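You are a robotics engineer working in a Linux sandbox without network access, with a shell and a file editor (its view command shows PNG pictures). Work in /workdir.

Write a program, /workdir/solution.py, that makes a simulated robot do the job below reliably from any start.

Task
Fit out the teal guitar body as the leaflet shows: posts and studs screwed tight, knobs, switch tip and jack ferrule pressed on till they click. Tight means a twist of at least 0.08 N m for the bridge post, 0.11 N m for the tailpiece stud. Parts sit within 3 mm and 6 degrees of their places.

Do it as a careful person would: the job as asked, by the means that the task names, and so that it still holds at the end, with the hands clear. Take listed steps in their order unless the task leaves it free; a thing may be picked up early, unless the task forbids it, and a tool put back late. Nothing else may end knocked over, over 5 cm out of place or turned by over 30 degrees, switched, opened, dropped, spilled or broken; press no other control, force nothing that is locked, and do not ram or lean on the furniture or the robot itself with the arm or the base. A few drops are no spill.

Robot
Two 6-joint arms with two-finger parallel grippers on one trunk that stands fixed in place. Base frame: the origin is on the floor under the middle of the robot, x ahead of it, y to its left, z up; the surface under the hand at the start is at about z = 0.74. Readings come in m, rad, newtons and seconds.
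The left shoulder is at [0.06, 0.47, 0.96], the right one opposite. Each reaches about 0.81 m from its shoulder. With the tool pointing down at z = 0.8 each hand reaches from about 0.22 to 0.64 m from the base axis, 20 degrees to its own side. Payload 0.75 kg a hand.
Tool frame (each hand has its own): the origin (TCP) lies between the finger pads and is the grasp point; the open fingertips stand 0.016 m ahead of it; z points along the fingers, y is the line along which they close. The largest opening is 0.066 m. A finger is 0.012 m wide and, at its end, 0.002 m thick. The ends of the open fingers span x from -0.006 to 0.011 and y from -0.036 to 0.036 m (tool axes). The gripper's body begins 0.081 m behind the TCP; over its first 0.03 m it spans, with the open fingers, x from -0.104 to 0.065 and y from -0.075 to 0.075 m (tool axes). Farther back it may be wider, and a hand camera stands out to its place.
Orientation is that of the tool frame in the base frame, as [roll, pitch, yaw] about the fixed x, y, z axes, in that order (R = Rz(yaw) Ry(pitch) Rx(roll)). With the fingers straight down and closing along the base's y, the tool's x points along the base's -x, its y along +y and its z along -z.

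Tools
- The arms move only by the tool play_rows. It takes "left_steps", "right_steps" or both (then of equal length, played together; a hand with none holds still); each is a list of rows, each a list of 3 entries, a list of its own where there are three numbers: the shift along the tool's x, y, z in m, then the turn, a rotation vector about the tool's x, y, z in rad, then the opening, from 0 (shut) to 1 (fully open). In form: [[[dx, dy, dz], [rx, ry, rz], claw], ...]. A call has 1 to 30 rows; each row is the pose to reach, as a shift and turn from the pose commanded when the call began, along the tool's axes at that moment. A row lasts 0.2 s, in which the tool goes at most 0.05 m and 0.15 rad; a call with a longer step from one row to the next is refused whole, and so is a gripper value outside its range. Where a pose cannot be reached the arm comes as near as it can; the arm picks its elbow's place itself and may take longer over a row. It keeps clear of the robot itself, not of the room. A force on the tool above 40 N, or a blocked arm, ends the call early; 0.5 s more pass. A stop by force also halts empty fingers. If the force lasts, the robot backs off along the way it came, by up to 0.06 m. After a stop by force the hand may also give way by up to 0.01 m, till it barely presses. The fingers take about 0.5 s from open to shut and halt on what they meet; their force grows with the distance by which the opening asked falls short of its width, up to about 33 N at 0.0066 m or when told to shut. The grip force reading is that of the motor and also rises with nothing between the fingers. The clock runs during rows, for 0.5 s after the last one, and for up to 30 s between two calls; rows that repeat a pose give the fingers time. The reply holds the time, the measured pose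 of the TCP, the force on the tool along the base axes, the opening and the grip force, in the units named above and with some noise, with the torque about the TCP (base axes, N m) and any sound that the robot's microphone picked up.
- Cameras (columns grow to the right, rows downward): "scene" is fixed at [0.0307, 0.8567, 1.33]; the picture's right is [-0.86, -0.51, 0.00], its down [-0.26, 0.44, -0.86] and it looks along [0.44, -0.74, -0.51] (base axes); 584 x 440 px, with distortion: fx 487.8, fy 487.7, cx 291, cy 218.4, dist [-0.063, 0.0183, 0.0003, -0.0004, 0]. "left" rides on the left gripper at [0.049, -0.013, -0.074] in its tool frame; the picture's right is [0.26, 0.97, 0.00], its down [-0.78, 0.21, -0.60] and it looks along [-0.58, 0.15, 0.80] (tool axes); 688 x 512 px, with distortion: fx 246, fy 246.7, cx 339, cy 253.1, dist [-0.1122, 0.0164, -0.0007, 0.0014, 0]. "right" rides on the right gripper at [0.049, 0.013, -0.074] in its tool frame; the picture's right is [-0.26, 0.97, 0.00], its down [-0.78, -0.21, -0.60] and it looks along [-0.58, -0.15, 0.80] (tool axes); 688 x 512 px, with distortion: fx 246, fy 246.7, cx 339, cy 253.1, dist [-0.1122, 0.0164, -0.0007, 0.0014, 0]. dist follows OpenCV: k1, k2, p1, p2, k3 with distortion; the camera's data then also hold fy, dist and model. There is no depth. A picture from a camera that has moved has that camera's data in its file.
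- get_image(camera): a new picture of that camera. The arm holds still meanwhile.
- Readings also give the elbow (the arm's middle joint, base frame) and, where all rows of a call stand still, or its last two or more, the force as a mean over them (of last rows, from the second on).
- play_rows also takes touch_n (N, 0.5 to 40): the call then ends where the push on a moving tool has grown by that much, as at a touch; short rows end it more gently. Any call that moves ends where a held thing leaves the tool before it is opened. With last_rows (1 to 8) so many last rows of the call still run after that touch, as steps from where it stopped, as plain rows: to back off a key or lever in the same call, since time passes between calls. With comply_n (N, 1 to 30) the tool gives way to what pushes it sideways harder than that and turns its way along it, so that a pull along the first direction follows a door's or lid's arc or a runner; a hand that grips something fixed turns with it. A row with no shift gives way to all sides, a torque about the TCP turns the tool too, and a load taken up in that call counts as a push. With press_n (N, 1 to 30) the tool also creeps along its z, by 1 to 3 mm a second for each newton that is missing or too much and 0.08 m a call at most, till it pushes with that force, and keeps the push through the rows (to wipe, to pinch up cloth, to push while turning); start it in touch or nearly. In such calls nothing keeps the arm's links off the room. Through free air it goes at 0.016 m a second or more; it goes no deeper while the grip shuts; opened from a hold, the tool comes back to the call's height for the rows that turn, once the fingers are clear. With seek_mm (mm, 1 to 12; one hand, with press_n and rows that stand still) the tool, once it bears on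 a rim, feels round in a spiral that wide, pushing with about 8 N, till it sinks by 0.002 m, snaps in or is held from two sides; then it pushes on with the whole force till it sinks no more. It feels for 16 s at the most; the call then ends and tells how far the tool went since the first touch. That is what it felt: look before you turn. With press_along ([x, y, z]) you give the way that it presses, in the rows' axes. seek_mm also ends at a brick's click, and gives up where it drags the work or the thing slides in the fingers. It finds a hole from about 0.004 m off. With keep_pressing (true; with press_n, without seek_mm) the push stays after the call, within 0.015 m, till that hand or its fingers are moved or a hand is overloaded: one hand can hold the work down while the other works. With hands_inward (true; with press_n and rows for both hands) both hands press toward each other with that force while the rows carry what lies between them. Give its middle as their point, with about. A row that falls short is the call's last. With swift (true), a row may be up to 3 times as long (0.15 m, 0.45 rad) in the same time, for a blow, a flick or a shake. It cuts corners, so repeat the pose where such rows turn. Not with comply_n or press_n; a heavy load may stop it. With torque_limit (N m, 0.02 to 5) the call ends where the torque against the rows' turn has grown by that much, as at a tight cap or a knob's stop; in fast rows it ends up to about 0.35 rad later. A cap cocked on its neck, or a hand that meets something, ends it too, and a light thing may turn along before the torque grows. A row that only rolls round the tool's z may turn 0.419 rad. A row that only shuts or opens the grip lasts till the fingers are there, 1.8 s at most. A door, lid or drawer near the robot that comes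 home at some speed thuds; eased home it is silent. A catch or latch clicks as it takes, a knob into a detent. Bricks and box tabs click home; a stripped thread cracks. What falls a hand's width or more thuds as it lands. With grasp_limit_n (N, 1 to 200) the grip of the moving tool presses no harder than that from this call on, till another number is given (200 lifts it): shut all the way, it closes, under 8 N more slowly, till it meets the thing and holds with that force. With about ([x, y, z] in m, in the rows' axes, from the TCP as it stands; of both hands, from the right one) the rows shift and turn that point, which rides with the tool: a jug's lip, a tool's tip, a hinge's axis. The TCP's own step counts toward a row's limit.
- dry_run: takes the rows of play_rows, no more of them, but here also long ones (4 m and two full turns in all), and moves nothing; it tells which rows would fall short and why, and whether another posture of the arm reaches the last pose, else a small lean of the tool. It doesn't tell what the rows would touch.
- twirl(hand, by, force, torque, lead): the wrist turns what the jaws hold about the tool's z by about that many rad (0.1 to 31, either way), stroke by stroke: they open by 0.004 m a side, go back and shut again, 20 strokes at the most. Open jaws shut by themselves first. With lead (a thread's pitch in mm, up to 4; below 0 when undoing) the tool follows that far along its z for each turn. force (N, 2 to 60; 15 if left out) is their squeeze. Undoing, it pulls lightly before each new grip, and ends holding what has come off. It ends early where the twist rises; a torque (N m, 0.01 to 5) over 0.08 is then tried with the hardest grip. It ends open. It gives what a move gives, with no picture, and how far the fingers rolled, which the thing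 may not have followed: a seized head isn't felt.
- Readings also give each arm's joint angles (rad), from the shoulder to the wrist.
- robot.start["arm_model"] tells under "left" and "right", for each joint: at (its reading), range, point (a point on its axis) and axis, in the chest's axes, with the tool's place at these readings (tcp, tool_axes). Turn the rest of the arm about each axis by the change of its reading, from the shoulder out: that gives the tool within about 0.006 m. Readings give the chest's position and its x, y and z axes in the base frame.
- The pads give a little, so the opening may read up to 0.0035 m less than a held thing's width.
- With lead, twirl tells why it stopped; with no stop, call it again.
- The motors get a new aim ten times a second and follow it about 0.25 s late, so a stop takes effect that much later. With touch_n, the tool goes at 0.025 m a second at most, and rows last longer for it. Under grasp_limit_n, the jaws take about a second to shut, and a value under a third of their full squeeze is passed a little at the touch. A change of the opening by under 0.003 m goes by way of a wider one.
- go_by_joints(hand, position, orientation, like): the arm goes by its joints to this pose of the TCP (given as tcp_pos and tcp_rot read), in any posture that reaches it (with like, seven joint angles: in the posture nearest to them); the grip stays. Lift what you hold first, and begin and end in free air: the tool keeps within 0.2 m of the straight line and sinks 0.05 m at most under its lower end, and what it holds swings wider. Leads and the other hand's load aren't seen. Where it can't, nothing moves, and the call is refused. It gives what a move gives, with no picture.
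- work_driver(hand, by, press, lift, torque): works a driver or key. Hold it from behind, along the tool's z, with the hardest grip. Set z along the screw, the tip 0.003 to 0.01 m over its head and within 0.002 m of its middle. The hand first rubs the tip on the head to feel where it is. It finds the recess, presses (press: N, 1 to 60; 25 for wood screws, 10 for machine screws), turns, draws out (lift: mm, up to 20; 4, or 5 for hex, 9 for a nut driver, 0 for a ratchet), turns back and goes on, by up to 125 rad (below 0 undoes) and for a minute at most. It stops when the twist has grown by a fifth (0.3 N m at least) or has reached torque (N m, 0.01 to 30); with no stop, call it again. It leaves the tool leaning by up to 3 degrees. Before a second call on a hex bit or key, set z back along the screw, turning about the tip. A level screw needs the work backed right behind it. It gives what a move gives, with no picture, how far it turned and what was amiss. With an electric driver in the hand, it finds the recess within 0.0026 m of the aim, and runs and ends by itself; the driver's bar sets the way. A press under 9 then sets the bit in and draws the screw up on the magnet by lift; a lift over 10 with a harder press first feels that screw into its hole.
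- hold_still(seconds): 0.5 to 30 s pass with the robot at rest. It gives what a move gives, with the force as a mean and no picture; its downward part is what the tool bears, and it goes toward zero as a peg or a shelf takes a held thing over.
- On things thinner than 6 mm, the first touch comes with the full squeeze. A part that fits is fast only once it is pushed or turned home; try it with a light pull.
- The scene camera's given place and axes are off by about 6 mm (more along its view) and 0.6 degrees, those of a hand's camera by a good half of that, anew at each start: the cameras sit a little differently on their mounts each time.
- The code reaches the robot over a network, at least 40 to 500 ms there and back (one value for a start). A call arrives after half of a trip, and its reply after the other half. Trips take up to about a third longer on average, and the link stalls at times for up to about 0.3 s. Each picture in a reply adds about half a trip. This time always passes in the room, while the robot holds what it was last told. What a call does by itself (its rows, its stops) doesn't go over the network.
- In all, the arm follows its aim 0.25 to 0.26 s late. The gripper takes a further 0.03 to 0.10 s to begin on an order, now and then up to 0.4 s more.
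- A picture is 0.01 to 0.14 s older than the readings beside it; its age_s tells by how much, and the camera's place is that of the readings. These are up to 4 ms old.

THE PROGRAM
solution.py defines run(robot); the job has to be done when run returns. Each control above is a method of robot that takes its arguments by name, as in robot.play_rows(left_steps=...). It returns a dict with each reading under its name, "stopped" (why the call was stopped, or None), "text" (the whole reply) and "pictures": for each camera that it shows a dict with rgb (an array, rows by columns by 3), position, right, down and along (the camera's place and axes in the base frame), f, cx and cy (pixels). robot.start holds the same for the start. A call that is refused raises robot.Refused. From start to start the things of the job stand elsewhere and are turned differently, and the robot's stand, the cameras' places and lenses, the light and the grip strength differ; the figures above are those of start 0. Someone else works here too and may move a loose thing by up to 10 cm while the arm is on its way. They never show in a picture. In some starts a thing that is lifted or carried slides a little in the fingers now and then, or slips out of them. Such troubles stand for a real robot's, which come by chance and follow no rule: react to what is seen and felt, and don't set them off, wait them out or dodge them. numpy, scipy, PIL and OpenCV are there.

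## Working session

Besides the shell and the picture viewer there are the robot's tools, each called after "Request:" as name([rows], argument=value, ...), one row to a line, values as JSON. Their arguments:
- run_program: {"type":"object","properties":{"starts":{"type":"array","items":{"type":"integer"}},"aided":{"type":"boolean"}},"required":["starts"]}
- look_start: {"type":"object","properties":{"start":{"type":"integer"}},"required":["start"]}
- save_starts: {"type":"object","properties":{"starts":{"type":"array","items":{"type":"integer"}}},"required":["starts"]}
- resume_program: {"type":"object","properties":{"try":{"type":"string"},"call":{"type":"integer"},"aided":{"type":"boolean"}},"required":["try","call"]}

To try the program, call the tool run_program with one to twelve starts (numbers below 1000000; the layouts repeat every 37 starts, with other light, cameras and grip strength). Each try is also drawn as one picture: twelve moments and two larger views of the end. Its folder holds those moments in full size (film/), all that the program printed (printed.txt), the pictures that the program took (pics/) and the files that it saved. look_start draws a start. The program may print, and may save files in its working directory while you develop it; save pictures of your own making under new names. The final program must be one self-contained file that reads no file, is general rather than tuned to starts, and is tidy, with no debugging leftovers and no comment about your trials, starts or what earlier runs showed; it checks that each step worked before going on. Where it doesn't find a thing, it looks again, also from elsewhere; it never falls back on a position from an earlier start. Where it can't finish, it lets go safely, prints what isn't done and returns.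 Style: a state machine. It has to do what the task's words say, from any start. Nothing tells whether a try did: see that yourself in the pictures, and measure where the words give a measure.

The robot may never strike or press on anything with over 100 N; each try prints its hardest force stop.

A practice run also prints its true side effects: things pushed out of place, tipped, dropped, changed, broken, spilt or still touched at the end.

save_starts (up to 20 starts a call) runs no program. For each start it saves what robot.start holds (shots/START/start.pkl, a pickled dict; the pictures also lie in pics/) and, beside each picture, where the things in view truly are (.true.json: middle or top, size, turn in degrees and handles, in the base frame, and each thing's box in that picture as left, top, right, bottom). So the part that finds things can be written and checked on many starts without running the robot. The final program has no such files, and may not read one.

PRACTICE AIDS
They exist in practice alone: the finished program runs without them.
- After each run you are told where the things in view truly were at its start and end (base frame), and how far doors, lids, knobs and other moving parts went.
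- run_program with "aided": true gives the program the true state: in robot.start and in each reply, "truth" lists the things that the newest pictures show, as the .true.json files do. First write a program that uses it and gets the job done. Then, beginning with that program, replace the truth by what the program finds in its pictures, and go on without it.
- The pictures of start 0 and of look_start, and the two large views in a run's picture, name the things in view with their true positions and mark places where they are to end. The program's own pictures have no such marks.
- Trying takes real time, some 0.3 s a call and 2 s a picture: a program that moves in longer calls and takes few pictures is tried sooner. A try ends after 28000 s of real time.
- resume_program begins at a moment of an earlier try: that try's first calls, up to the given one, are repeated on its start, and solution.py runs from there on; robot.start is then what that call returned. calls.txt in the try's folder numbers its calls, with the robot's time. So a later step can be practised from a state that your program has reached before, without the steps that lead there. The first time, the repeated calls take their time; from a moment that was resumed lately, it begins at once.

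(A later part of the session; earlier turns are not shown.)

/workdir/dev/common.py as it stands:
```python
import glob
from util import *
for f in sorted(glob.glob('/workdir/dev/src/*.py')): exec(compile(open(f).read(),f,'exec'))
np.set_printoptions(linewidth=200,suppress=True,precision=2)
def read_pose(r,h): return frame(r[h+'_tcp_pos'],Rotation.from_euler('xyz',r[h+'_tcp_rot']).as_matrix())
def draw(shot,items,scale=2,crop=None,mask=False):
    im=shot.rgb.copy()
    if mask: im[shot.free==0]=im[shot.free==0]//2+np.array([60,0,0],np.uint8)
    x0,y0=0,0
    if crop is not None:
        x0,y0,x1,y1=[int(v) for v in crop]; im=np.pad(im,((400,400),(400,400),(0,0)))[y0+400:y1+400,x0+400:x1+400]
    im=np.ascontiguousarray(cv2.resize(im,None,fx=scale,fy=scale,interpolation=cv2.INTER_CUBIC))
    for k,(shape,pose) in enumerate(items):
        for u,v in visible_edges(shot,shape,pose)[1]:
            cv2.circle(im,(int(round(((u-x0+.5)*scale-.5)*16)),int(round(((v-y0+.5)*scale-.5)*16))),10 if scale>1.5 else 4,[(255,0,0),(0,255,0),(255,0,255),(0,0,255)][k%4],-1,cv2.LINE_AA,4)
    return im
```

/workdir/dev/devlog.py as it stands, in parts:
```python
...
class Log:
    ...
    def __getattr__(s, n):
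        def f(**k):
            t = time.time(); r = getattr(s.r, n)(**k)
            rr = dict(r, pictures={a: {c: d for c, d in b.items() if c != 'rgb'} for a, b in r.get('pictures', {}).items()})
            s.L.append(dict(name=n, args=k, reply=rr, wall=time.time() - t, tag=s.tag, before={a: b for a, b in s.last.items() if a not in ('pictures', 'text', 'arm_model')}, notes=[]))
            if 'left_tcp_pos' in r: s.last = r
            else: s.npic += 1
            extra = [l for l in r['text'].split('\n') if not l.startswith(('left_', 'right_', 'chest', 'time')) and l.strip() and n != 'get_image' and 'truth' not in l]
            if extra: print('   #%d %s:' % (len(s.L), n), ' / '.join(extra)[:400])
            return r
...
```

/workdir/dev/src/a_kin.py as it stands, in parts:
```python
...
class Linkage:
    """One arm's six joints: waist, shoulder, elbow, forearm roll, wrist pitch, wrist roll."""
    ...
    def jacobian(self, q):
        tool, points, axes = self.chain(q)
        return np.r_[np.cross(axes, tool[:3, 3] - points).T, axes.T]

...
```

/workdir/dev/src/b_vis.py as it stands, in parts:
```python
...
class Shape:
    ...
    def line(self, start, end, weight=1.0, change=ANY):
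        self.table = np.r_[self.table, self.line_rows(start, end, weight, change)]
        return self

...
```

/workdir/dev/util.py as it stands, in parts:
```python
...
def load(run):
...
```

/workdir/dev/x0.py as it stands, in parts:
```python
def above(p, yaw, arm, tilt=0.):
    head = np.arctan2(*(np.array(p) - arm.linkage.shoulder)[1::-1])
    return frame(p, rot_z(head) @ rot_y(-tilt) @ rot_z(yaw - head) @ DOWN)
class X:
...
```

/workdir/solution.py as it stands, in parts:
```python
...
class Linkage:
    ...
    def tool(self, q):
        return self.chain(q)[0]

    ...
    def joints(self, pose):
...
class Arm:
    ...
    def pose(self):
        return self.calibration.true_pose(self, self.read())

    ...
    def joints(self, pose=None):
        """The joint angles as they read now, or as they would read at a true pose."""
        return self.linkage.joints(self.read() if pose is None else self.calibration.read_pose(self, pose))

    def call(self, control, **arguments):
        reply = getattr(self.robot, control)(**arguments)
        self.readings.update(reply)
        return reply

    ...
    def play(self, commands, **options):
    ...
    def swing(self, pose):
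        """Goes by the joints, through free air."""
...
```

Request:
run_program(starts=[1,3,5])

```text
start 1: the program ran to its end; ended at 179 s after 153 calls; force stops 4, the hardest at 48 N; side effects: none; picture: runs/009_start1/film.png
truly, at the start (base frame, m): neck pickup middle [0.297, -0.235, 0.752], turned 84.0 degrees; pickup ring middle [0.463, -0.239, 0.744], turned 95.0 degrees; bridge pickup middle [0.346, -0.377, 0.752], turned -130.0 degrees; pickup ring middle [0.594, -0.491, 0.744], turned 118.0 degrees; guitar bridge middle [0.48, -0.307, 0.746], turned 89.0 degrees; tailpiece middle [0.461, -0.4, 0.746], turned -84.0 degrees; white pickguard middle [0.573, 0.375, 0.758], turned -90.0 degrees; switch washer middle [0.498, 0.43, 0.757], turned -90.0 degrees; bridge post middle [0.681, -0.251, 0.754], turned -51.0 degrees; tailpiece stud middle [0.684, -0.434, 0.755], turned 138.0 degrees; bridge post middle [0.643, -0.366, 0.754], turned -3.0 degrees; tailpiece stud middle [0.474, -0.353, 0.755], turned -178.0 degrees; volume knob middle [0.638, 0.322, 0.747], turned -92.0 degrees; volume knob middle [0.544, 0.521, 0.747], turned 54.0 degrees; tone knob middle [0.406, 0.32, 0.747], turned -138.0 degrees; tone knob middle [0.401, 0.46, 0.747], turned 130.0 degrees
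truly, at the end (base frame, m): neck pickup middle [0.297, -0.235, 0.752], turned 84.0 degrees; pickup ring middle [0.464, -0.059, 0.796], turned 90.0 degrees; bridge pickup middle [0.464, -0.059, 0.789], turned -90.0 degrees; pickup ring middle [0.594, -0.491, 0.744], turned 118.0 degrees; guitar bridge middle [0.48, -0.307, 0.746], turned 89.0 degrees; tailpiece middle [0.461, -0.4, 0.746], turned -84.0 degrees; white pickguard middle [0.573, 0.375, 0.758], turned -90.0 degrees; switch washer middle [0.498, 0.43, 0.757], turned -90.0 degrees; bridge post middle [0.681, -0.251, 0.754], turned -51.0 degrees; tailpiece stud middle [0.684, -0.434, 0.755], turned 138.0 degrees; bridge post middle [0.643, -0.366, 0.754], turned -3.0 degrees; tailpiece stud middle [0.474, -0.353, 0.755], turned -178.0 degrees; volume knob middle [0.638, 0.322, 0.747], turned -92.0 degrees; volume knob middle [0.544, 0.521, 0.747], turned 54.0 degrees; tone knob middle [0.406, 0.32, 0.747], turned -138.0 degrees; tone knob middle [0.378, 0.158, 0.793], turned 82.0 degrees
ops so far: 2, the hardest at 48 N
  down #144 [ 0.38 -0.35 -9.41 -0.42 -0.7   0.07] F [-1.8  0.4  4.5] lag [ -2.  -5.   0.  -1. -16.   2.] gap 18.5
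   #145 play_rows: left joints allow a turn about the tool's z of: [3.142, -2.793] / stops so far: 2, the hardest at 48 N
  down #145 [  1.08  -0.3  -10.76  -0.51  -0.91   0.24] F [-10.2   7.5  25. ] lag [ -2.  14.   2.  -3. -32.   6.] gap 18.5
   #146 play_rows: left joints allow a turn about the tool's z of: [3.142, -2.793] / stops so far: 3, the hardest at 48 N / stopped in row 3 (left hand): the force on the tool passed its limit at 47 N (the readings are from after the stop); the commanded pose is now the measured one
  down #146 [  2.06  -0.88 -10.52  -0.67  -1.28   0.35] F [ 1.9 -1.3  4.4] lag [  0. -18.  -8.  -1.   0.   0.] gap 17.8
   #147 play_rows: left joints allow a turn about the tool's z of: [3.142, -2.793] / stops so far: 3, the hardest at 48 N
  down #147 [  2.26  -0.92 -10.76  -0.77  -1.49   0.24] F [-9.1  5.7 16.9] lag [  0.   3.  -6.  -2. -20.  -1.] gap 17.8
   #148 play_rows: left joints allow a turn about the tool's z of: [3.142, -2.793] / stops so far: 3, the hardest at 48 N
  down #148 [  2.59  -0.94 -10.97  -0.79  -1.54   0.29] F [-14.9  10.7  35.3] lag [ -1.  24.  -2.  -3. -43.   1.] gap 17.8
   #149 play_rows: left joints allow a turn about the tool's z of: [3.142, -2.793] / stops so far: 4, the hardest at 48 N / stopped in row 2 (left hand): the force on the tool passed its limit at 47 N (the readings are from after the stop); the commanded pose is now the measured one
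  down #149 [  2.39  -0.94 -10.47  -0.78  -1.55   0.47] F [ 2.1 -1.3  5.1] lag [ -1. -18.  -8.  -1.   0.  -1.] gap 17.6
   #150 play_rows: left joints allow a turn about the tool's z of: [3.142, -2.793] / stops so far: 4, the hardest at 48 N
  relax #150 [  2.39  -0.94 -10.47  -0.79  -1.54   0.35] F [ 1.7 -1.5  6.2] lag [ -1. -18.  -7.   0.  -1.  -3.] gap 17.6
   #151 play_rows: left joints allow a turn about the tool's z of: [3.142, -2.793] / stops so far: 4, the hardest at 48 N
  open #151 [  2.37  -2.9  -10.32  -1.12  -1.7    0.23] F [ 1.5 -2.   1.8] lag [  2. -17.  -8.   4.   5.  -5.] gap 27.7
   #152 play_rows: left joints allow a turn about the tool's z of: [3.142, -2.793] / stops so far: 4, the hardest at 48 N
  body 0.88 371 [-0.19 -0.27  0.59] [462.77  82.75 784.97 -89.48]
  refit #153 0.80 [-3.39  0.95  0.86] tilt 1.6
  RESULT [-1.35 -0.24 -9.61 -1.31  0.87  0.37]
calls 153 pics 32 sim 178.6 wall 233 cpu 22

start 3: the program ran to its end; ended at 170 s after 153 calls; force stops 2, the hardest at 44 N; side effects: none; picture: runs/009_start3/film.png
truly, at the start (base frame, m): neck pickup middle [0.365, -0.327, 0.752], turned 101.0 degrees; pickup ring middle [0.681, -0.279, 0.744], turned 86.0 degrees; bridge pickup middle [0.379, -0.526, 0.752], turned 79.0 degrees; pickup ring middle [0.476, -0.389, 0.744], turned 104.0 degrees; guitar bridge middle [0.347, -0.436, 0.746], turned 55.0 degrees; tailpiece middle [0.522, -0.51, 0.746], turned -141.0 degrees; white pickguard middle [0.576, 0.306, 0.758], turned -89.0 degrees; switch washer middle [0.499, 0.36, 0.757], turned -89.0 degrees; bridge post middle [0.637, -0.331, 0.754], turned -84.0 degrees; tailpiece stud middle [0.73, -0.455, 0.755], turned -171.0 degrees; bridge post middle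 [0.521, -0.288, 0.754], turned 129.0 degrees; tailpiece stud middle [0.449, -0.303, 0.755], turned -88.0 degrees; volume knob middle [0.313, 0.229, 0.747], turned 102.0 degrees; volume knob middle [0.361, 0.295, 0.747], turned 141.0 degrees; tone knob middle [0.406, 0.293, 0.747], turned 172.0 degrees; tone knob middle [0.374, 0.346, 0.747], turned -26.0 degrees
truly, at the end (base frame, m): neck pickup middle [0.365, -0.327, 0.752], turned 101.0 degrees; pickup ring middle [0.681, -0.279, 0.744], turned 86.0 degrees; bridge pickup middle [0.464, -0.109, 0.782], turned 90.0 degrees; pickup ring middle [0.464, -0.109, 0.788], turned 90.0 degrees; guitar bridge middle [0.347, -0.436, 0.746], turned 55.0 degrees; tailpiece middle [0.522, -0.51, 0.746], turned -141.0 degrees; white pickguard middle [0.576, 0.306, 0.758], turned -89.0 degrees; switch washer middle [0.499, 0.36, 0.757], turned -89.0 degrees; bridge post middle [0.637, -0.331, 0.754], turned -84.0 degrees; tailpiece stud middle [0.73, -0.455, 0.755], turned -171.0 degrees; bridge post middle [0.521, -0.288, 0.754], turned 129.0 degrees; tailpiece stud middle [0.449, -0.303, 0.755], turned -88.0 degrees; volume knob middle [0.313, 0.229, 0.747], turned 102.0 degrees; volume knob middle [0.361, 0.295, 0.747], turned 141.0 degrees; tone knob middle [0.406, 0.293, 0.747], turned 172.0 degrees; tone knob middle [0.388, 0.095, 0.793], turned -70.0 degrees
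.6  -1.06 -1.01 -0.32] F [ 0.5 -0.9  1.7] lag [  1. -10.   1.  -1.  -5.   1.] gap 17.6
   #144 play_rows: left joints allow a turn about the tool's z of: [2.967, -2.967] / stops so far: 1, the hardest at 44 N
  down #144 [ 4.83 -5.06  0.29 -1.47 -1.41 -0.39] F [-1.1  1.9 14.7] lag [  1.   4.   5.  -2. -13.   2.] gap 17.6
   #145 play_rows: left joints allow a turn about the tool's z of: [2.967, -3.142] / stops so far: 1, the hardest at 44 N
  down #145 [ 7.87 -7.99 -3.   -2.15 -2.11 -0.5 ] F [-1.5  1.3 18.4] lag [  1.  16.  10.  -2. -13.   2.] gap 17.6
   #146 play_rows: left joints allow a turn about the tool's z of: [2.967, -3.142] / stops so far: 1, the hardest at 44 N
  down #146 [ 10.51 -10.8  -10.35  -2.73  -2.66  -0.63] F [ 1.3 -1.3 20.6] lag [ 1. 19. 14. -1. -6.  1.] gap 15.8
   #147 play_rows: left joints allow a turn about the tool's z of: [2.967, -3.142] / stops so far: 1, the hardest at 44 N
  down #147 [ 11.57 -11.48 -11.14  -3.09  -3.02  -0.68] F [-3.4  2.9 33.6] lag [  0.  40.  12.  -2. -16.   2.] gap 15.8
   #148 play_rows: left joints allow a turn about the tool's z of: [2.967, -3.142] / stops so far: 2, the hardest at 44 N / stopped in row 3 (left hand): the force on the tool passed its limit at 44 N (the readings are from after the stop); the commanded pose is now the measured one
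  down #148 [ 12.31 -12.26 -10.35  -3.16  -3.29  -0.57] F [ 2.6 -2.1  4.7] lag [ -1. -20.  -8.   0.   0.  -1.] gap 15.8
   #149 play_rows: left joints allow a turn about the tool's z of: [2.967, -3.142] / stops so far: 2, the hardest at 44 N
  down #149 [ 14.22 -13.75 -10.24  -3.55  -3.71  -0.62] F [-4.9  3.7 10.8] lag [ -1.  -2.  -2.  -2. -15.   1.] gap 15.8
   #150 play_rows: left joints allow a turn about the tool's z of: [2.967, -3.142] / stops so far: 2, the hardest at 44 N
  relax #150 [ 14.44 -13.91  -9.96  -3.62  -3.8   -0.51] F [-3.3  1.8  3.2] lag [ -1. -19.  -9.  -1.   2.   1.] gap 15.8
   #151 play_rows: left joints allow a turn about the tool's z of: [2.967, -3.142] / stops so far: 2, the hardest at 44 N
  open #151 [ 14.42 -13.75  -9.94  -3.54  -3.72  -0.5 ] F [-3.3  1.9  0.2] lag [ -1. -20.  -7.  -1.  -1.   2.] gap 25.6
   #152 play_rows: left joints allow a turn about the tool's z of: [2.967, -3.142] / stops so far: 2, the hardest at 44 N
  body 0.86 790 [ 0.09 -0.07 -0.03] [463.93  35.42 784.97 -89.07]
  refit #153 0.18 [-0.02 -0.45  0.37] tilt 4.2
  RESULT [ 14.43 -14.32  -9.59  -3.78  -1.86  -0.63]
calls 153 pics 32 sim 170.3 wall 213 cpu 24

start 5: the program ran to its end; ended at 177 s after 157 calls; force stops 3, the hardest at 53 N; side effects: none; picture: runs/009_start5/film.png
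truly, at the start (base frame, m): neck pickup middle [0.337, -0.193, 0.752], turned -91.0 degrees; pickup ring middle [0.578, -0.443, 0.744], turned -137.0 degrees; bridge pickup middle [0.723, -0.279, 0.752], turned 140.0 degrees; pickup ring middle [0.449, -0.194, 0.744], turned 93.0 degrees; guitar bridge middle [0.342, -0.297, 0.746], turned -12.0 degrees; tailpiece middle [0.325, -0.401, 0.746], turned 65.0 degrees; white pickguard middle [0.589, 0.431, 0.758], turned -91.0 degrees; switch washer middle [0.515, 0.488, 0.757], turned -91.0 degrees; bridge post middle [0.467, -0.301, 0.754], turned -109.0 degrees; tailpiece stud middle [0.492, -0.237, 0.755], turned 17.0 degrees; bridge post middle [0.286, -0.339, 0.754], turned 117.0 degrees; tailpiece stud middle [0.392, -0.311, 0.755], turned 44.0 degrees; volume knob middle [0.267, 0.166, 0.747], turned -99.0 degrees; volume knob middle [0.298, 0.401, 0.747], turned -133.0 degrees; tone knob middle [0.409, 0.565, 0.747], turned -150.0 degrees; tone knob middle [0.433, 0.517, 0.747], turned -12.0 degrees
truly, at the end (base frame, m): neck pickup middle [0.463, -0.01, 0.782], turned -90.0 degrees; pickup ring middle [0.578, -0.443, 0.744], turned -137.0 degrees; bridge pickup middle [0.723, -0.279, 0.752], turned 140.0 degrees; pickup ring middle [0.463, -0.01, 0.788], turned 89.0 degrees; guitar bridge middle [0.342, -0.297, 0.746], turned -12.0 degrees; tailpiece middle [0.325, -0.401, 0.746], turned 65.0 degrees; white pickguard middle [0.589, 0.431, 0.758], turned -91.0 degrees; switch washer middle [0.515, 0.488, 0.757], turned -91.0 degrees; bridge post middle [0.467, -0.301, 0.754], turned -109.0 degrees; tailpiece stud middle [0.492, -0.237, 0.755], turned 17.0 degrees; bridge post middle [0.286, -0.339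, 0.754], turned 117.0 degrees; tailpiece stud middle [0.392, -0.311, 0.755], turned 44.0 degrees; volume knob middle [0.267, 0.166, 0.747], turned -99.0 degrees; volume knob middle [0.378, 0.208, 0.793], turned -134.0 degrees; tone knob middle [0.409, 0.565, 0.747], turned -150.0 degrees; tone knob middle [0.433, 0.517, 0.747], turned -12.0 degrees
.43 -1.96  0.63 -0.45 -0.97 -0.1 ] F [-3.1  2.5  3.4] lag [ -3.  -6.  -4.   1. -11.   1.] gap 17.5
   #148 play_rows: left joints allow a turn about the tool's z of: [2.967, -2.967] / stops so far: 2, the hardest at 53 N
  down #148 [ 6.57 -3.43 -0.16 -0.81 -1.69 -0.1 ] F [-5.3  4.  19.2] lag [ -3.  12.   2.   0. -22.   2.] gap 17.8
   #149 play_rows: left joints allow a turn about the tool's z of: [2.967, -2.967] / stops so far: 2, the hardest at 53 N
  down #149 [11.33 -5.95 -5.03 -1.54 -2.8  -0.08] F [-3.8  3.5 20.7] lag [ -5.  23.   4.   2. -12.  -1.] gap 17.8
   #150 play_rows: left joints allow a turn about the tool's z of: [2.967, -2.967] / stops so far: 2, the hardest at 53 N
  down #150 [15.82 -7.6  -9.91 -1.87 -3.6  -0.07] F [-3.6  3.3 26.6] lag [ -6.  31.  11.   0. -12.   0.] gap 17.3
   #151 play_rows: left joints allow a turn about the tool's z of: [2.967, -2.967] / stops so far: 3, the hardest at 53 N / stopped in row 3 (left hand): the force on the tool passed its limit at 41 N (the readings are from after the stop); the commanded pose is now the measured one
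  down #151 [15.7  -7.84 -9.81 -1.97 -3.55 -0.07] F [-1.1  0.3  2.8] lag [  0. -18.  -7.  -1.  -1.   0.] gap 17.3
   #152 play_rows: left joints allow a turn about the tool's z of: [2.967, -2.967] / stops so far: 3, the hardest at 53 N
  down #152 [18.4  -9.24 -9.98 -2.39 -4.17  0.16] F [-5.6  3.8 15.1] lag [ -1.   3.  -2.   1. -12.   2.] gap 17.3
   #153 play_rows: left joints allow a turn about the tool's z of: [2.967, -2.967] / stops so far: 3, the hardest at 53 N
  down #153 [ 22.35 -11.47  -9.73  -2.87  -5.14   0.33] F [-8.9  4.3 28.2] lag [ -1.  24.   2.  -1. -19.   7.] gap 17.3
   #154 play_rows: left joints allow a turn about the tool's z of: [3.142, -2.967] / stops so far: 3, the hardest at 53 N
  relax #154 [ 22.34 -11.77  -9.63  -2.87  -5.14   0.33] F [ 4.3 -1.1 -1.2] lag [  0. -18.  -7.  -1.  -1.   0.] gap 17.3
   #155 play_rows: left joints allow a turn about the tool's z of: [3.142, -2.967] / stops so far: 3, the hardest at 53 N
  open #155 [ 22.45 -13.04  -9.62  -3.    -5.4    0.34] F [ 3.7 -3.7  1.3] lag [  3. -17.  -9.  -1.   5.   3.] gap 27.4
   #156 play_rows: left joints allow a turn about the tool's z of: [3.142, -2.967] / stops so far: 3, the hardest at 53 N
  body 0.89 891 [ 0.02 -0.21  0.27] [465.75 124.83 784.98 -90.4 ]
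  refit #157 0.28 [-0.39  0.84 -0.96] tilt 5.8
  RESULT [ 21.99 -11.17 -10.59  -2.75  -5.16   0.31]
calls 157 pics 32 sim 176.8 wall 235 cpu 23
```

```bash
cd /workdir; sed -i "s/('left_', 'right_', 'chest', 'time')/('left_', 'right_', 'chest', 'time', 'left joints allow', 'right joints allow', 'stops so far')/" dev/devlog.py; f(){ sed -E "s/(left|right) joints allow[^]]*\]( \/ )?//; s/stops so far: [0-9]+, the hardest at [0-9]+ N( \/ )?//" $1 | grep -vE ": $" | tr -s ' ' | cut -c1-190; }; f runs/009_start1/printed.txt | head -102 | tail -n +18; f runs/009_start3/printed.txt | grep -A 11 "PICK jack"
```

```text
 seat 0.08089311992233247 0.0
 cost 0.10361981275668153 0.0
 refit #21 0.78 [0. 1.11 0.85] tilt 0.1
 settled True 2 [-0.25 -0.47 0.69 1.39 3.11 -4.98]
 gap 37.400000000000006 31.3 [-0.57 -0.35 0.79 2.67 4.6 -4.95]
 inhand #27 0.71 [ 0.02 0.3 0.48 0.22 -0.04 -0.14] gap 37.400000000000006
 target cost 0.08051549935927377
 body 0.91 1088 [-0.24 -0.29 -0.13] [461. 83.74 784.99 -89.34]
 inhand #31 0.70 [ 0.1 0.45 0.21 -1.2 0.05 -0.07] gap 37.400000000000006
 hover True 4 #35 [ 0.04 -0.39 1.54 -0.2 -0.06 -0.16] F [ 0.7 -0.2 -4.2] lag [ -3. -40. -13. 4. -1. -1.] gap 37.4
 down #36 [ 0.86 1.31 1.97 0.15 -0.28 -0.27] F [ 5.9 4.8 -2.4] lag [ -4. -38. -3. 3. -7. -3.] gap 37.4
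 down #37 [ 1.41 2.4 1.8 0.49 -0.35 -0.16] F [ 7. 6.8 -1.9] lag [ -3. -34. 3. -1. -11. 1.] gap 37.4
 down #38 [ 2.36 2.3 0.3 0.66 -0.59 0.11] F [4.2 5.5 0.5] lag [ -2. -26. 3. 0. -14. 7.] gap 37.4
 down #39 [ 3.59 2.45 0.32 0.95 -0.78 0.4 ] F [4.8 4.7 8.7] lag [ 0. -18. 6. -1. -20. 14.] gap 37.4
 down #40 [ 4.1 2.48 0.22 1.18 -1.12 0.5 ] F [ 2.4 2.8 12.7] lag [ 0. -3. -2. 0. -19. 16.] gap 37.4
 open #41 [ 3.57 2.58 0.44 1.18 -0.9 0.5 ] F [-5.6 -5.5 -1.5] lag [ 0. -5. 3. -3. -24. 17.] gap 47.5
 body 0.91 1262 [-0.15 0.23 -0.05] [461.46 83.45 784.99 -89.41]
 refit #43 0.69 [ 0.08 -2.98 -5.19] tilt 5.0
 RESULT [ 3.89 -0.21 -4.97 -2.64 -4.2 -1.04]
PICK pickup ring right 43
 seat 0.23083822937568105 0.0
 cost 0.04603896306459946 0.0
 refit #47 0.83 [ 1.1 -0.37 0.53] tilt 0.3
 settled True 3 [-0.54 -0.26 -0.89 0.25 -0.02 0.55]
 gap 45.900000000000006 30.9 [-0.88 -0.38 -0.8 -1.88 1.85 0.63]
 inhand #54 0.74 [ 0.28 0.02 -0.15 -0.64 0.04 -0.01] gap 45.900000000000006
 target cost 0.231282113433589
 body 0.89 1094 [-0.07 0. -0.63] [462.03 83.23 784.99 -89.38]
 inhand #58 0.82 [-0.04 -0.03 -0.03 0.07 0.19 0.03] gap 45.900000000000006
 hover False 6 #64 [ 0.27 0.89 13.41 0.2 -0.14 -0.29] F [-1.9 -3.1 0.9] lag [ 3. -12. -14. 0. 5. 3.] gap 45.9
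 down #65 [ 1.31 1.63 11.61 0.32 -0.26 -0.29] F [-8. -8.5 0.4] lag [ 3. -14. -2. 0. -2. 4.] gap 45.9
 down #66 [ 0.54 1.5 9.32 0.21 -0.03 -0.23] F [2. 1.7 3.1] lag [ 3. -14. 4. -1. -12. 5.] gap 45.9
 down #67 [ 0.54 1.6 8.92 0.21 -0.03 -0.12] F [-2.7 -3.9 6.1] lag [ 3. -10. 9. -1. -20. 7.] gap 45.9
 down #68 [ 0.99 1.76 8.02 0.38 -0.15 -0.13] F [ 2.1 -0.5 12.9] lag [ 3. -4. 8. -2. -22. 8.] gap 45.9
 open #69 [ 0.85 1.84 8.23 0.32 -0.03 -0.12] F [-4.6 -5.2 -0.3] lag [ 3. -7. 13. -3. -27. 8.] gap 55.9
 body 0.92 1109 [ 0.17 -0.35 0.25] [461.65 83.82 784.99 -89.41]
 refit #71 0.81 [-0.46 0.2 0.08] tilt 2.1
 RESULT [ 0.99 1.36 8.1 0.34 2.1 -0.03]
mount 0.9624643090400282
body 0.8059663469576483
 body 0.86 1046 [ 0.22 0.75 -0.76] [462.56 83.47 784.98 -89.52]
 body 0.88 1089 [-0.22 -0.39 -0.47] [462.59 83.3 784.98 -89.52]
 body 0.86 513 [1.63 0.23 0.17] [462.09 82.92 784.98 -89.45]
 body 0.88 210 [-0.03 0.51 -0.08] [462.25 82.81 784.98 -89.47]
pickguard [570.05 380.76 757.2 ] 0.89
switch washer [493.97 435.37 756.56] 0.91
black knob [538.75 527.01 739.84] 0.8
black knob [396.47 464.64 740.79] 0.79
black knob [634.94 327.95 740.36] 0.77
black knob [403.07 323.88 740.54] 0.73
jack ferrule [394.07 407.41 740.7 ] 0.84
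switch tip [622.87 365.12 740.24] 0.56
PICK black knob left 89
 seat 0.0047397127825236 0.0
 cost 0.0026364328078337263 0.0
 refit #92 0.72 [ 0.52 -0.06 0.34] tilt 0.1
 settled True 4 [-0. 0.03 0.8 0.89 -1.9 0.15]
 gap 22.8 30.6 [ 0.2 -0.33 0.8 -1.24 -1.81 0.08]
 inhand #100 0.67 [-0.04 0.12 0.14 -0.04 0.57 0.09] gap 22.8
 target cost 0.004772039431642977
 body 0.88 753 [-0.11 0.19 -0.01] [462.29 82.46 784.98 -89.58]
 inhand #104 0.66 [ 0.11 -0.05 -0.14 0.1 0.18 -0.03] gap 22.8
 hover True 1 #105 [ 0.13 -0.1 15.04 -0.16 0.05 0.08] F [ 1.3 -0.1 2.2] lag [-3. -5. 2. 6. -5. -7.] gap 22.8
 down #106 [ 0.41 0.11 11.14 0.13 -0.1 0.1 ] F [-0.3 -0.5 4.8] lag [-1. -6. 4. -1. -8. -1.] gap 22.8
 down #107 [ 0.12 0.09 6.42 0.13 -0.09 0.09] F [ 1. -0.6 2.9] lag [-1. -7. 3. -1. -6. 0.] gap 22.8
 #108 play_rows: heard: snap
 down #108 [-0.08 0.38 2.2 0.13 -0.09 0.09] F [-0.9 0.8 9.4] lag [ -1. -2. 2. -1. -10. -1.] gap 22.8
 down #109 [ 0.52 -0.45 0.82 -0.21 -0.4 0.31] F [-5.6 4.3 22.4] lag [ -1. 17. 2. -1. -22. 3.] gap 22.8
 down #110 [ 1.93 -1.77 -2.37 -0.54 -0.72 0.37] F [-8.6 9.5 34.9] lag [ -1. 32. 5. -1. -30. 4.] gap 22.7
 #111 play_rows: stopped in row 3 (left hand): the force on the tool passed its limit at 45 N (the readings are from after the stop); the commanded pose is now the measured one
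 down #111 [ 1.6 -1.69 -1.97 -0.59 -0.67 0.25] F [-2. 1.5 2.2] lag [ 0. -18. -8. 0. 0. -1.] gap 22.7
 down #112 [ 1.92 -1.8 -2.28 -0.63 -0.71 0.25] F [-5.5 6.5 22. ] lag [ -1. 1. -2. -1. -24. -1.] gap 22.5
 #113 play_rows: stopped in row 3 (left hand): the force on the tool passed its limit at 48 N (the readings are from after the stop); the commanded pose is now the measured one
 down #113 [ 1.69 -1.67 -1.96 -0.55 -0.63 0.25] F [-2.5 3.3 2.2] lag [ 0. -18. -8. -1. 0. 0.] gap 22.5
 #114 play_rows: heard: pop / 
 down #114 [ 2.27 -2.25 -2.22 -0.81 -0.86 0.07] F [-7.2 8.4 18.7] lag [ -1. 2. -5. 0. -18. -4.] gap 22.5
 relax #115 [ 2.15 -2.22 -2. -0.72 -0.78 0.07] F [-2.3 2.1 7.1] lag [ 0. -19. -6. -1. -4. 0.] gap 22.5
 open #116 [ 2.77 -2.57 -1.85 -0.89 -1.11 0.08] F [-1.8 2.1 0.5] lag [ 0. -17. -9. -3. 3. 2.] gap 32.6
 body 0.86 875 [0.02 0.26 0.05] [462.29 82.3 784.98 -89.53]
 refit #118 0.69 [-2.52 1.95 4.74] tilt 0.7
 RESULT [-0.31 -0.04 2.74 0.51 0.41 0.03]
PICK jack ferrule left 118
 seat 0.01924884687281942 0.0
 cost 0.014138489251815543 0.0
 refit #122 0.73 [ 1.02 0.1 -0.22] tilt 0.1
PICK jack ferrule left 117
 seat 0.003794079202082731 0.0
 cost 0.016841609333149068 0.0
 refit #121 0.78 [ 0.96 -0.29 -0.4 ] tilt 0.1
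 settled True 5 [ 0.07 -0.27 -0.03 -0.8 -1.73 0.77]
 gap 17.6 32.9 [-0.25 0.01 -0.36 -3.02 1.59 -1.27]
 inhand #130 0.73 [ 0.04 0.31 -0.74 -0.79 -1.36 0.05] gap 17.6
 target cost 0.005030672673935983
 body 0.85 673 [-0.26 -0.11 0.14] [463.84 35.43 784.97 -89.11]
 inhand #134 0.75 [ 0.62 -0.17 -1.28 0.26 -0.68 -0.08] gap 17.6
 hover False 6 #140 [-0.04 -0.92 3.84 -0.24 0.02 -0.26] F [ 3.9 -4. -4.3] lag [ 1. -35. -4. 2. 1. -2.] gap 17.6
 down #141 [ 0.71 -1.25 3.78 -0.44 -0.18 -0.34] F [ 5.1 -3.2 -2.2] lag [ 0. -27. -2. 2. -3. -4.] gap 17.6
```

```bash
cd /workdir/dev
cat > x2.py <<'E'
def main(robot):
    s = X(robot); a = s.L
    T = above((.46, .1, .85), -.7, a); a.swing(T); q0 = a.linkage.joints(a.command); D = []
    def goj(q):
        c = a.linkage.tool(q); sg = -a.side
        a.call('go_by_joints', hand=a.name, position=c[:3, 3].tolist(), orientation=Rotation.from_matrix(c[:3, :3]).as_euler('xyz').tolist(), like=[sg * q[0], q[1], 0., q[2], sg * q[3], q[4], sg * q[5]]); a.command = c
    for mode in (0, 1):
        for j, st in ((0, 1), (1, 5), (2, 3), (3, 2), (4, 2)):
            for k in list(range(1, 7)) + list(range(5, -7, -1)) + list(range(-5, 1)):
                q = q0 + np.eye(6)[j] * st * k * 1e-3; t = s.rd['time']
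                goj(q) if mode == 0 else a.play([a.linkage.tool(q)])
                D.append((mode, j, st * k, a.joints() - q0, s.rd['time'] - t))
    pickle.dump(D, open('d.pkl', 'wb'))
E
cat src/*.py devlog.py x0.py x2.py > ../solution.py
```

```text
(no output)
```

Request:
run_program(starts=[1])

```text
start 1: the program ran to its end; ended at 207 s after 243 calls; force stops 0; side effects: none; picture: runs/010_start1/film.png
truly, at the start (base frame, m): neck pickup middle [0.297, -0.235, 0.752], turned 84.0 degrees; pickup ring middle [0.463, -0.239, 0.744], turned 95.0 degrees; bridge pickup middle [0.346, -0.377, 0.752], turned -130.0 degrees; pickup ring middle [0.594, -0.491, 0.744], turned 118.0 degrees; guitar bridge middle [0.48, -0.307, 0.746], turned 89.0 degrees; tailpiece middle [0.461, -0.4, 0.746], turned -84.0 degrees; white pickguard middle [0.573, 0.375, 0.758], turned -90.0 degrees; switch washer middle [0.498, 0.43, 0.757], turned -90.0 degrees; bridge post middle [0.681, -0.251, 0.754], turned -51.0 degrees; tailpiece stud middle [0.684, -0.434, 0.755], turned 138.0 degrees; bridge post middle [0.643, -0.366, 0.754], turned -3.0 degrees; tailpiece stud middle [0.474, -0.353, 0.755], turned -178.0 degrees; volume knob middle [0.638, 0.322, 0.747], turned -92.0 degrees; volume knob middle [0.544, 0.521, 0.747], turned 54.0 degrees; tone knob middle [0.406, 0.32, 0.747], turned -138.0 degrees; tone knob middle [0.401, 0.46, 0.747], turned 130.0 degrees
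truly, at the end (base frame, m): neck pickup middle [0.297, -0.235, 0.752], turned 84.0 degrees; pickup ring middle [0.463, -0.239, 0.744], turned 95.0 degrees; bridge pickup middle [0.346, -0.377, 0.752], turned -130.0 degrees; pickup ring middle [0.594, -0.491, 0.744], turned 118.0 degrees; guitar bridge middle [0.48, -0.307, 0.746], turned 89.0 degrees; tailpiece middle [0.461, -0.4, 0.746], turned -84.0 degrees; white pickguard middle [0.573, 0.375, 0.758], turned -90.0 degrees; switch washer middle [0.498, 0.43, 0.757], turned -90.0 degrees; bridge post middle [0.681, -0.251, 0.754], turned -51.0 degrees; tailpiece stud middle [0.684, -0.434, 0.755], turned 138.0 degrees; bridge post middle [0.643, -0.366, 0.754], turned -3.0 degrees; tailpiece stud middle [0.474, -0.353, 0.755], turned -178.0 degrees; volume knob middle [0.638, 0.322, 0.747], turned -92.0 degrees; volume knob middle [0.544, 0.521, 0.747], turned 54.0 degrees; tone knob middle [0.406, 0.32, 0.747], turned -138.0 degrees; tone knob middle [0.401, 0.46, 0.747], turned 130.0 degrees
calls 243 pics 0 sim 206.6 wall 161 cpu 1
```

```bash
cd /workdir; python3 -c "
import pickle,numpy as np
np.set_printoptions(linewidth=220,suppress=True,precision=1)
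D=pickle.load(open('runs/010_start1/d.pkl','rb'))
for m in(0,1):
  print('dt',np.mean([d[4] for d in D if d[0]==m]))
  for j in range(5):
    E=[d for d in D if d[:2]==(m,j)]; Q=np.array([d[3] for d in E])*1000
    print(m,j,' '.join('%d:%.1f'%(d[2],d[3][j]*1000) for d in E),'ptp',np.ptp(Q,axis=0))
"
```

```text
dt 0.8416666666666667
0 0 1:1.8 2:1.8 3:1.7 4:1.9 5:1.7 6:3.0 5:3.3 4:3.4 3:3.4 2:3.4 1:3.3 0:3.1 -1:2.9 -2:2.6 -3:-0.9 -4:-1.2 -5:-1.3 -6:-2.9 -5:-3.0 -4:-2.9 -3:-3.0 -2:-2.5 -1:-2.4 0:-2.4 ptp [ 6.4  8.9 15.7  2.  12.8  3.2]
0 1 5:13.1 10:14.1 15:25.0 20:24.5 25:29.6 30:37.9 25:37.7 20:38.6 15:37.6 10:37.1 5:36.7 0:36.8 -5:35.4 -10:34.3 -15:26.1 -20:19.7 -25:17.9 -30:9.2 -25:10.6 -20:9.9 -15:8.4 -10:7.4 -5:9.0 0:8.7 ptp [ 2.1 31.2 10.5  2.6 12.3  6.5]
0 2 3:10.3 6:15.2 9:14.0 12:17.9 15:21.3 18:22.9 15:24.1 12:23.3 9:20.5 6:17.9 3:14.1 0:7.4 -3:6.3 -6:7.4 -9:-0.9 -12:-0.8 -15:-1.7 -18:-10.3 -15:-9.4 -12:-5.3 -9:-2.7 -6:-1.2 -3:5.6 0:8.5 ptp [ 1.4  5.1 34.4  3.  11.7  3.6]
0 3 2:0.0 4:0.0 6:0.0 8:0.1 10:7.8 12:12.8 10:12.8 8:10.5 6:10.5 4:5.3 2:1.0 0:1.1 -2:1.1 -4:1.1 -6:-5.0 -8:-5.0 -10:-5.0 -12:-5.0 -10:-5.0 -8:-5.0 -6:-5.0 -4:-5.0 -2:-5.0 0:-5.0 ptp [ 1.   3.8 11.2 17.9 14.7  4.6]
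0 4 2:0.2 4:4.9 6:5.2 8:4.7 10:6.5 12:6.5 10:6.5 8:10.0 6:10.0 4:8.6 2:4.0 0:4.0 -2:4.3 -4:4.8 -6:-9.1 -8:-9.4 -10:-9.1 -12:-12.6 -10:-11.8 -8:-11.8 -6:-11.6 -4:-11.8 -2:-6.4 0:-6.4 ptp [ 1.   2.9  5.7  7.  22.6  3.1]
dt 0.8324999999999999
1 0 1:0.3 2:0.1 3:2.6 4:3.0 5:3.0 6:3.2 5:3.1 4:3.2 3:3.3 2:3.3 1:3.3 0:3.8 -1:2.5 -2:1.9 -3:-1.6 -4:-1.9 -5:-3.4 -6:-3.5 -5:-3.5 -4:-3.5 -3:-3.4 -2:-3.4 -1:-3.2 0:-3.2 ptp [7.3 1.3 4.7 2.1 3.5 8.3]
1 1 5:17.6 10:18.0 15:21.7 20:25.7 25:39.6 30:39.3 25:39.6 20:39.7 15:40.2 10:40.5 5:39.9 0:39.8 -5:36.5 -10:31.4 -15:23.7 -20:22.3 -25:17.3 -30:12.9 -25:13.6 -20:14.3 -15:12.4 -10:11.2 -5:11.4 0:11.9 ptp [ 3.6 29.2  9.6  4.3 12.5  8.2]
1 2 3:9.0 6:6.9 9:10.4 12:14.0 15:19.2 18:19.6 15:16.9 12:14.7 9:14.1 6:12.3 3:11.7 0:11.1 -3:0.7 -6:-2.2 -9:-14.5 -12:-11.4 -15:-11.2 -18:-9.4 -15:-6.6 -12:-6.2 -9:-7.4 -6:-4.0 -3:1.7 0:3.6 ptp [ 1.1  6.5 34.1  3.2 19.7  3.5]
1 3 2:0.3 4:0.3 6:0.3 8:5.6 10:5.6 12:5.5 10:5.5 8:5.5 6:5.5 4:5.5 2:5.5 0:-1.8 -2:-1.8 -4:-1.8 -6:-1.9 -8:-1.9 -10:-9.1 -12:-9.2 -10:-9.2 -8:-9.2 -6:-9.2 -4:-9.2 -2:-9.2 0:-9.2 ptp [ 0.7  2.9  9.9 14.8 10.   2.4]
1 4 2:7.3 4:7.5 6:7.8 8:7.8 10:7.8 12:2.4 10:5.0 8:5.5 6:6.0 4:8.3 2:7.8 0:6.8 -2:6.6 -4:5.7 -6:-7.8 -8:-8.3 -10:-8.5 -12:-9.1 -10:-8.8 -8:-8.8 -6:-9.3 -4:-9.8 -2:-4.6 0:-4.9 ptp [ 0.8  1.8  8.8  2.9 18.   3.1]
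```

```bash
cd /workdir/dev; cat > lag2.py <<'E'
from common import *
L=pickle.load(open('/workdir/runs/010_start1/log.pkl','rb'))[3:]; D=pickle.load(open('/workdir/runs/010_start1/d.pkl','rb'))
K_=Linkage((.06,.47,.96)); R=[]
for l,d in zip(L,D):
    q=K_.joints(read_pose(l['reply'],'left')); tau=-K_.jacobian(q).T@np.r_[l['reply']['left_contact_force'],l['reply']['left_wrist_torque']]
    R.append(np.r_[np.eye(6)[d[1]]*d[2],d[3]*1000,tau])
R=np.array(R); W=6*len(R); im=np.full((900,W,3),255,np.uint8)
for j in range(5):
    y0=90+180*j; sc=[10,2,3,5,5][j]; cv2.line(im,(0,y0),(W,y0),(200,200,200))
    for v,c in((R[:,j]*sc,(0,0,0)),(R[:,6+j]*sc,(0,0,255)),(R[:,12+j]*[60,20,20,100,30][j],(0,160,0))):
        cv2.polylines(im,[np.c_[np.arange(len(R))*6,y0-v].astype(np.int32)],False,c,1,cv2.LINE_AA)
cv2.imwrite('/tmp/a.png',im); print(q)
E
python3 lag2.py
```

```text
[-0.75  0.8   1.04 -0.    1.3  -0.04]
```

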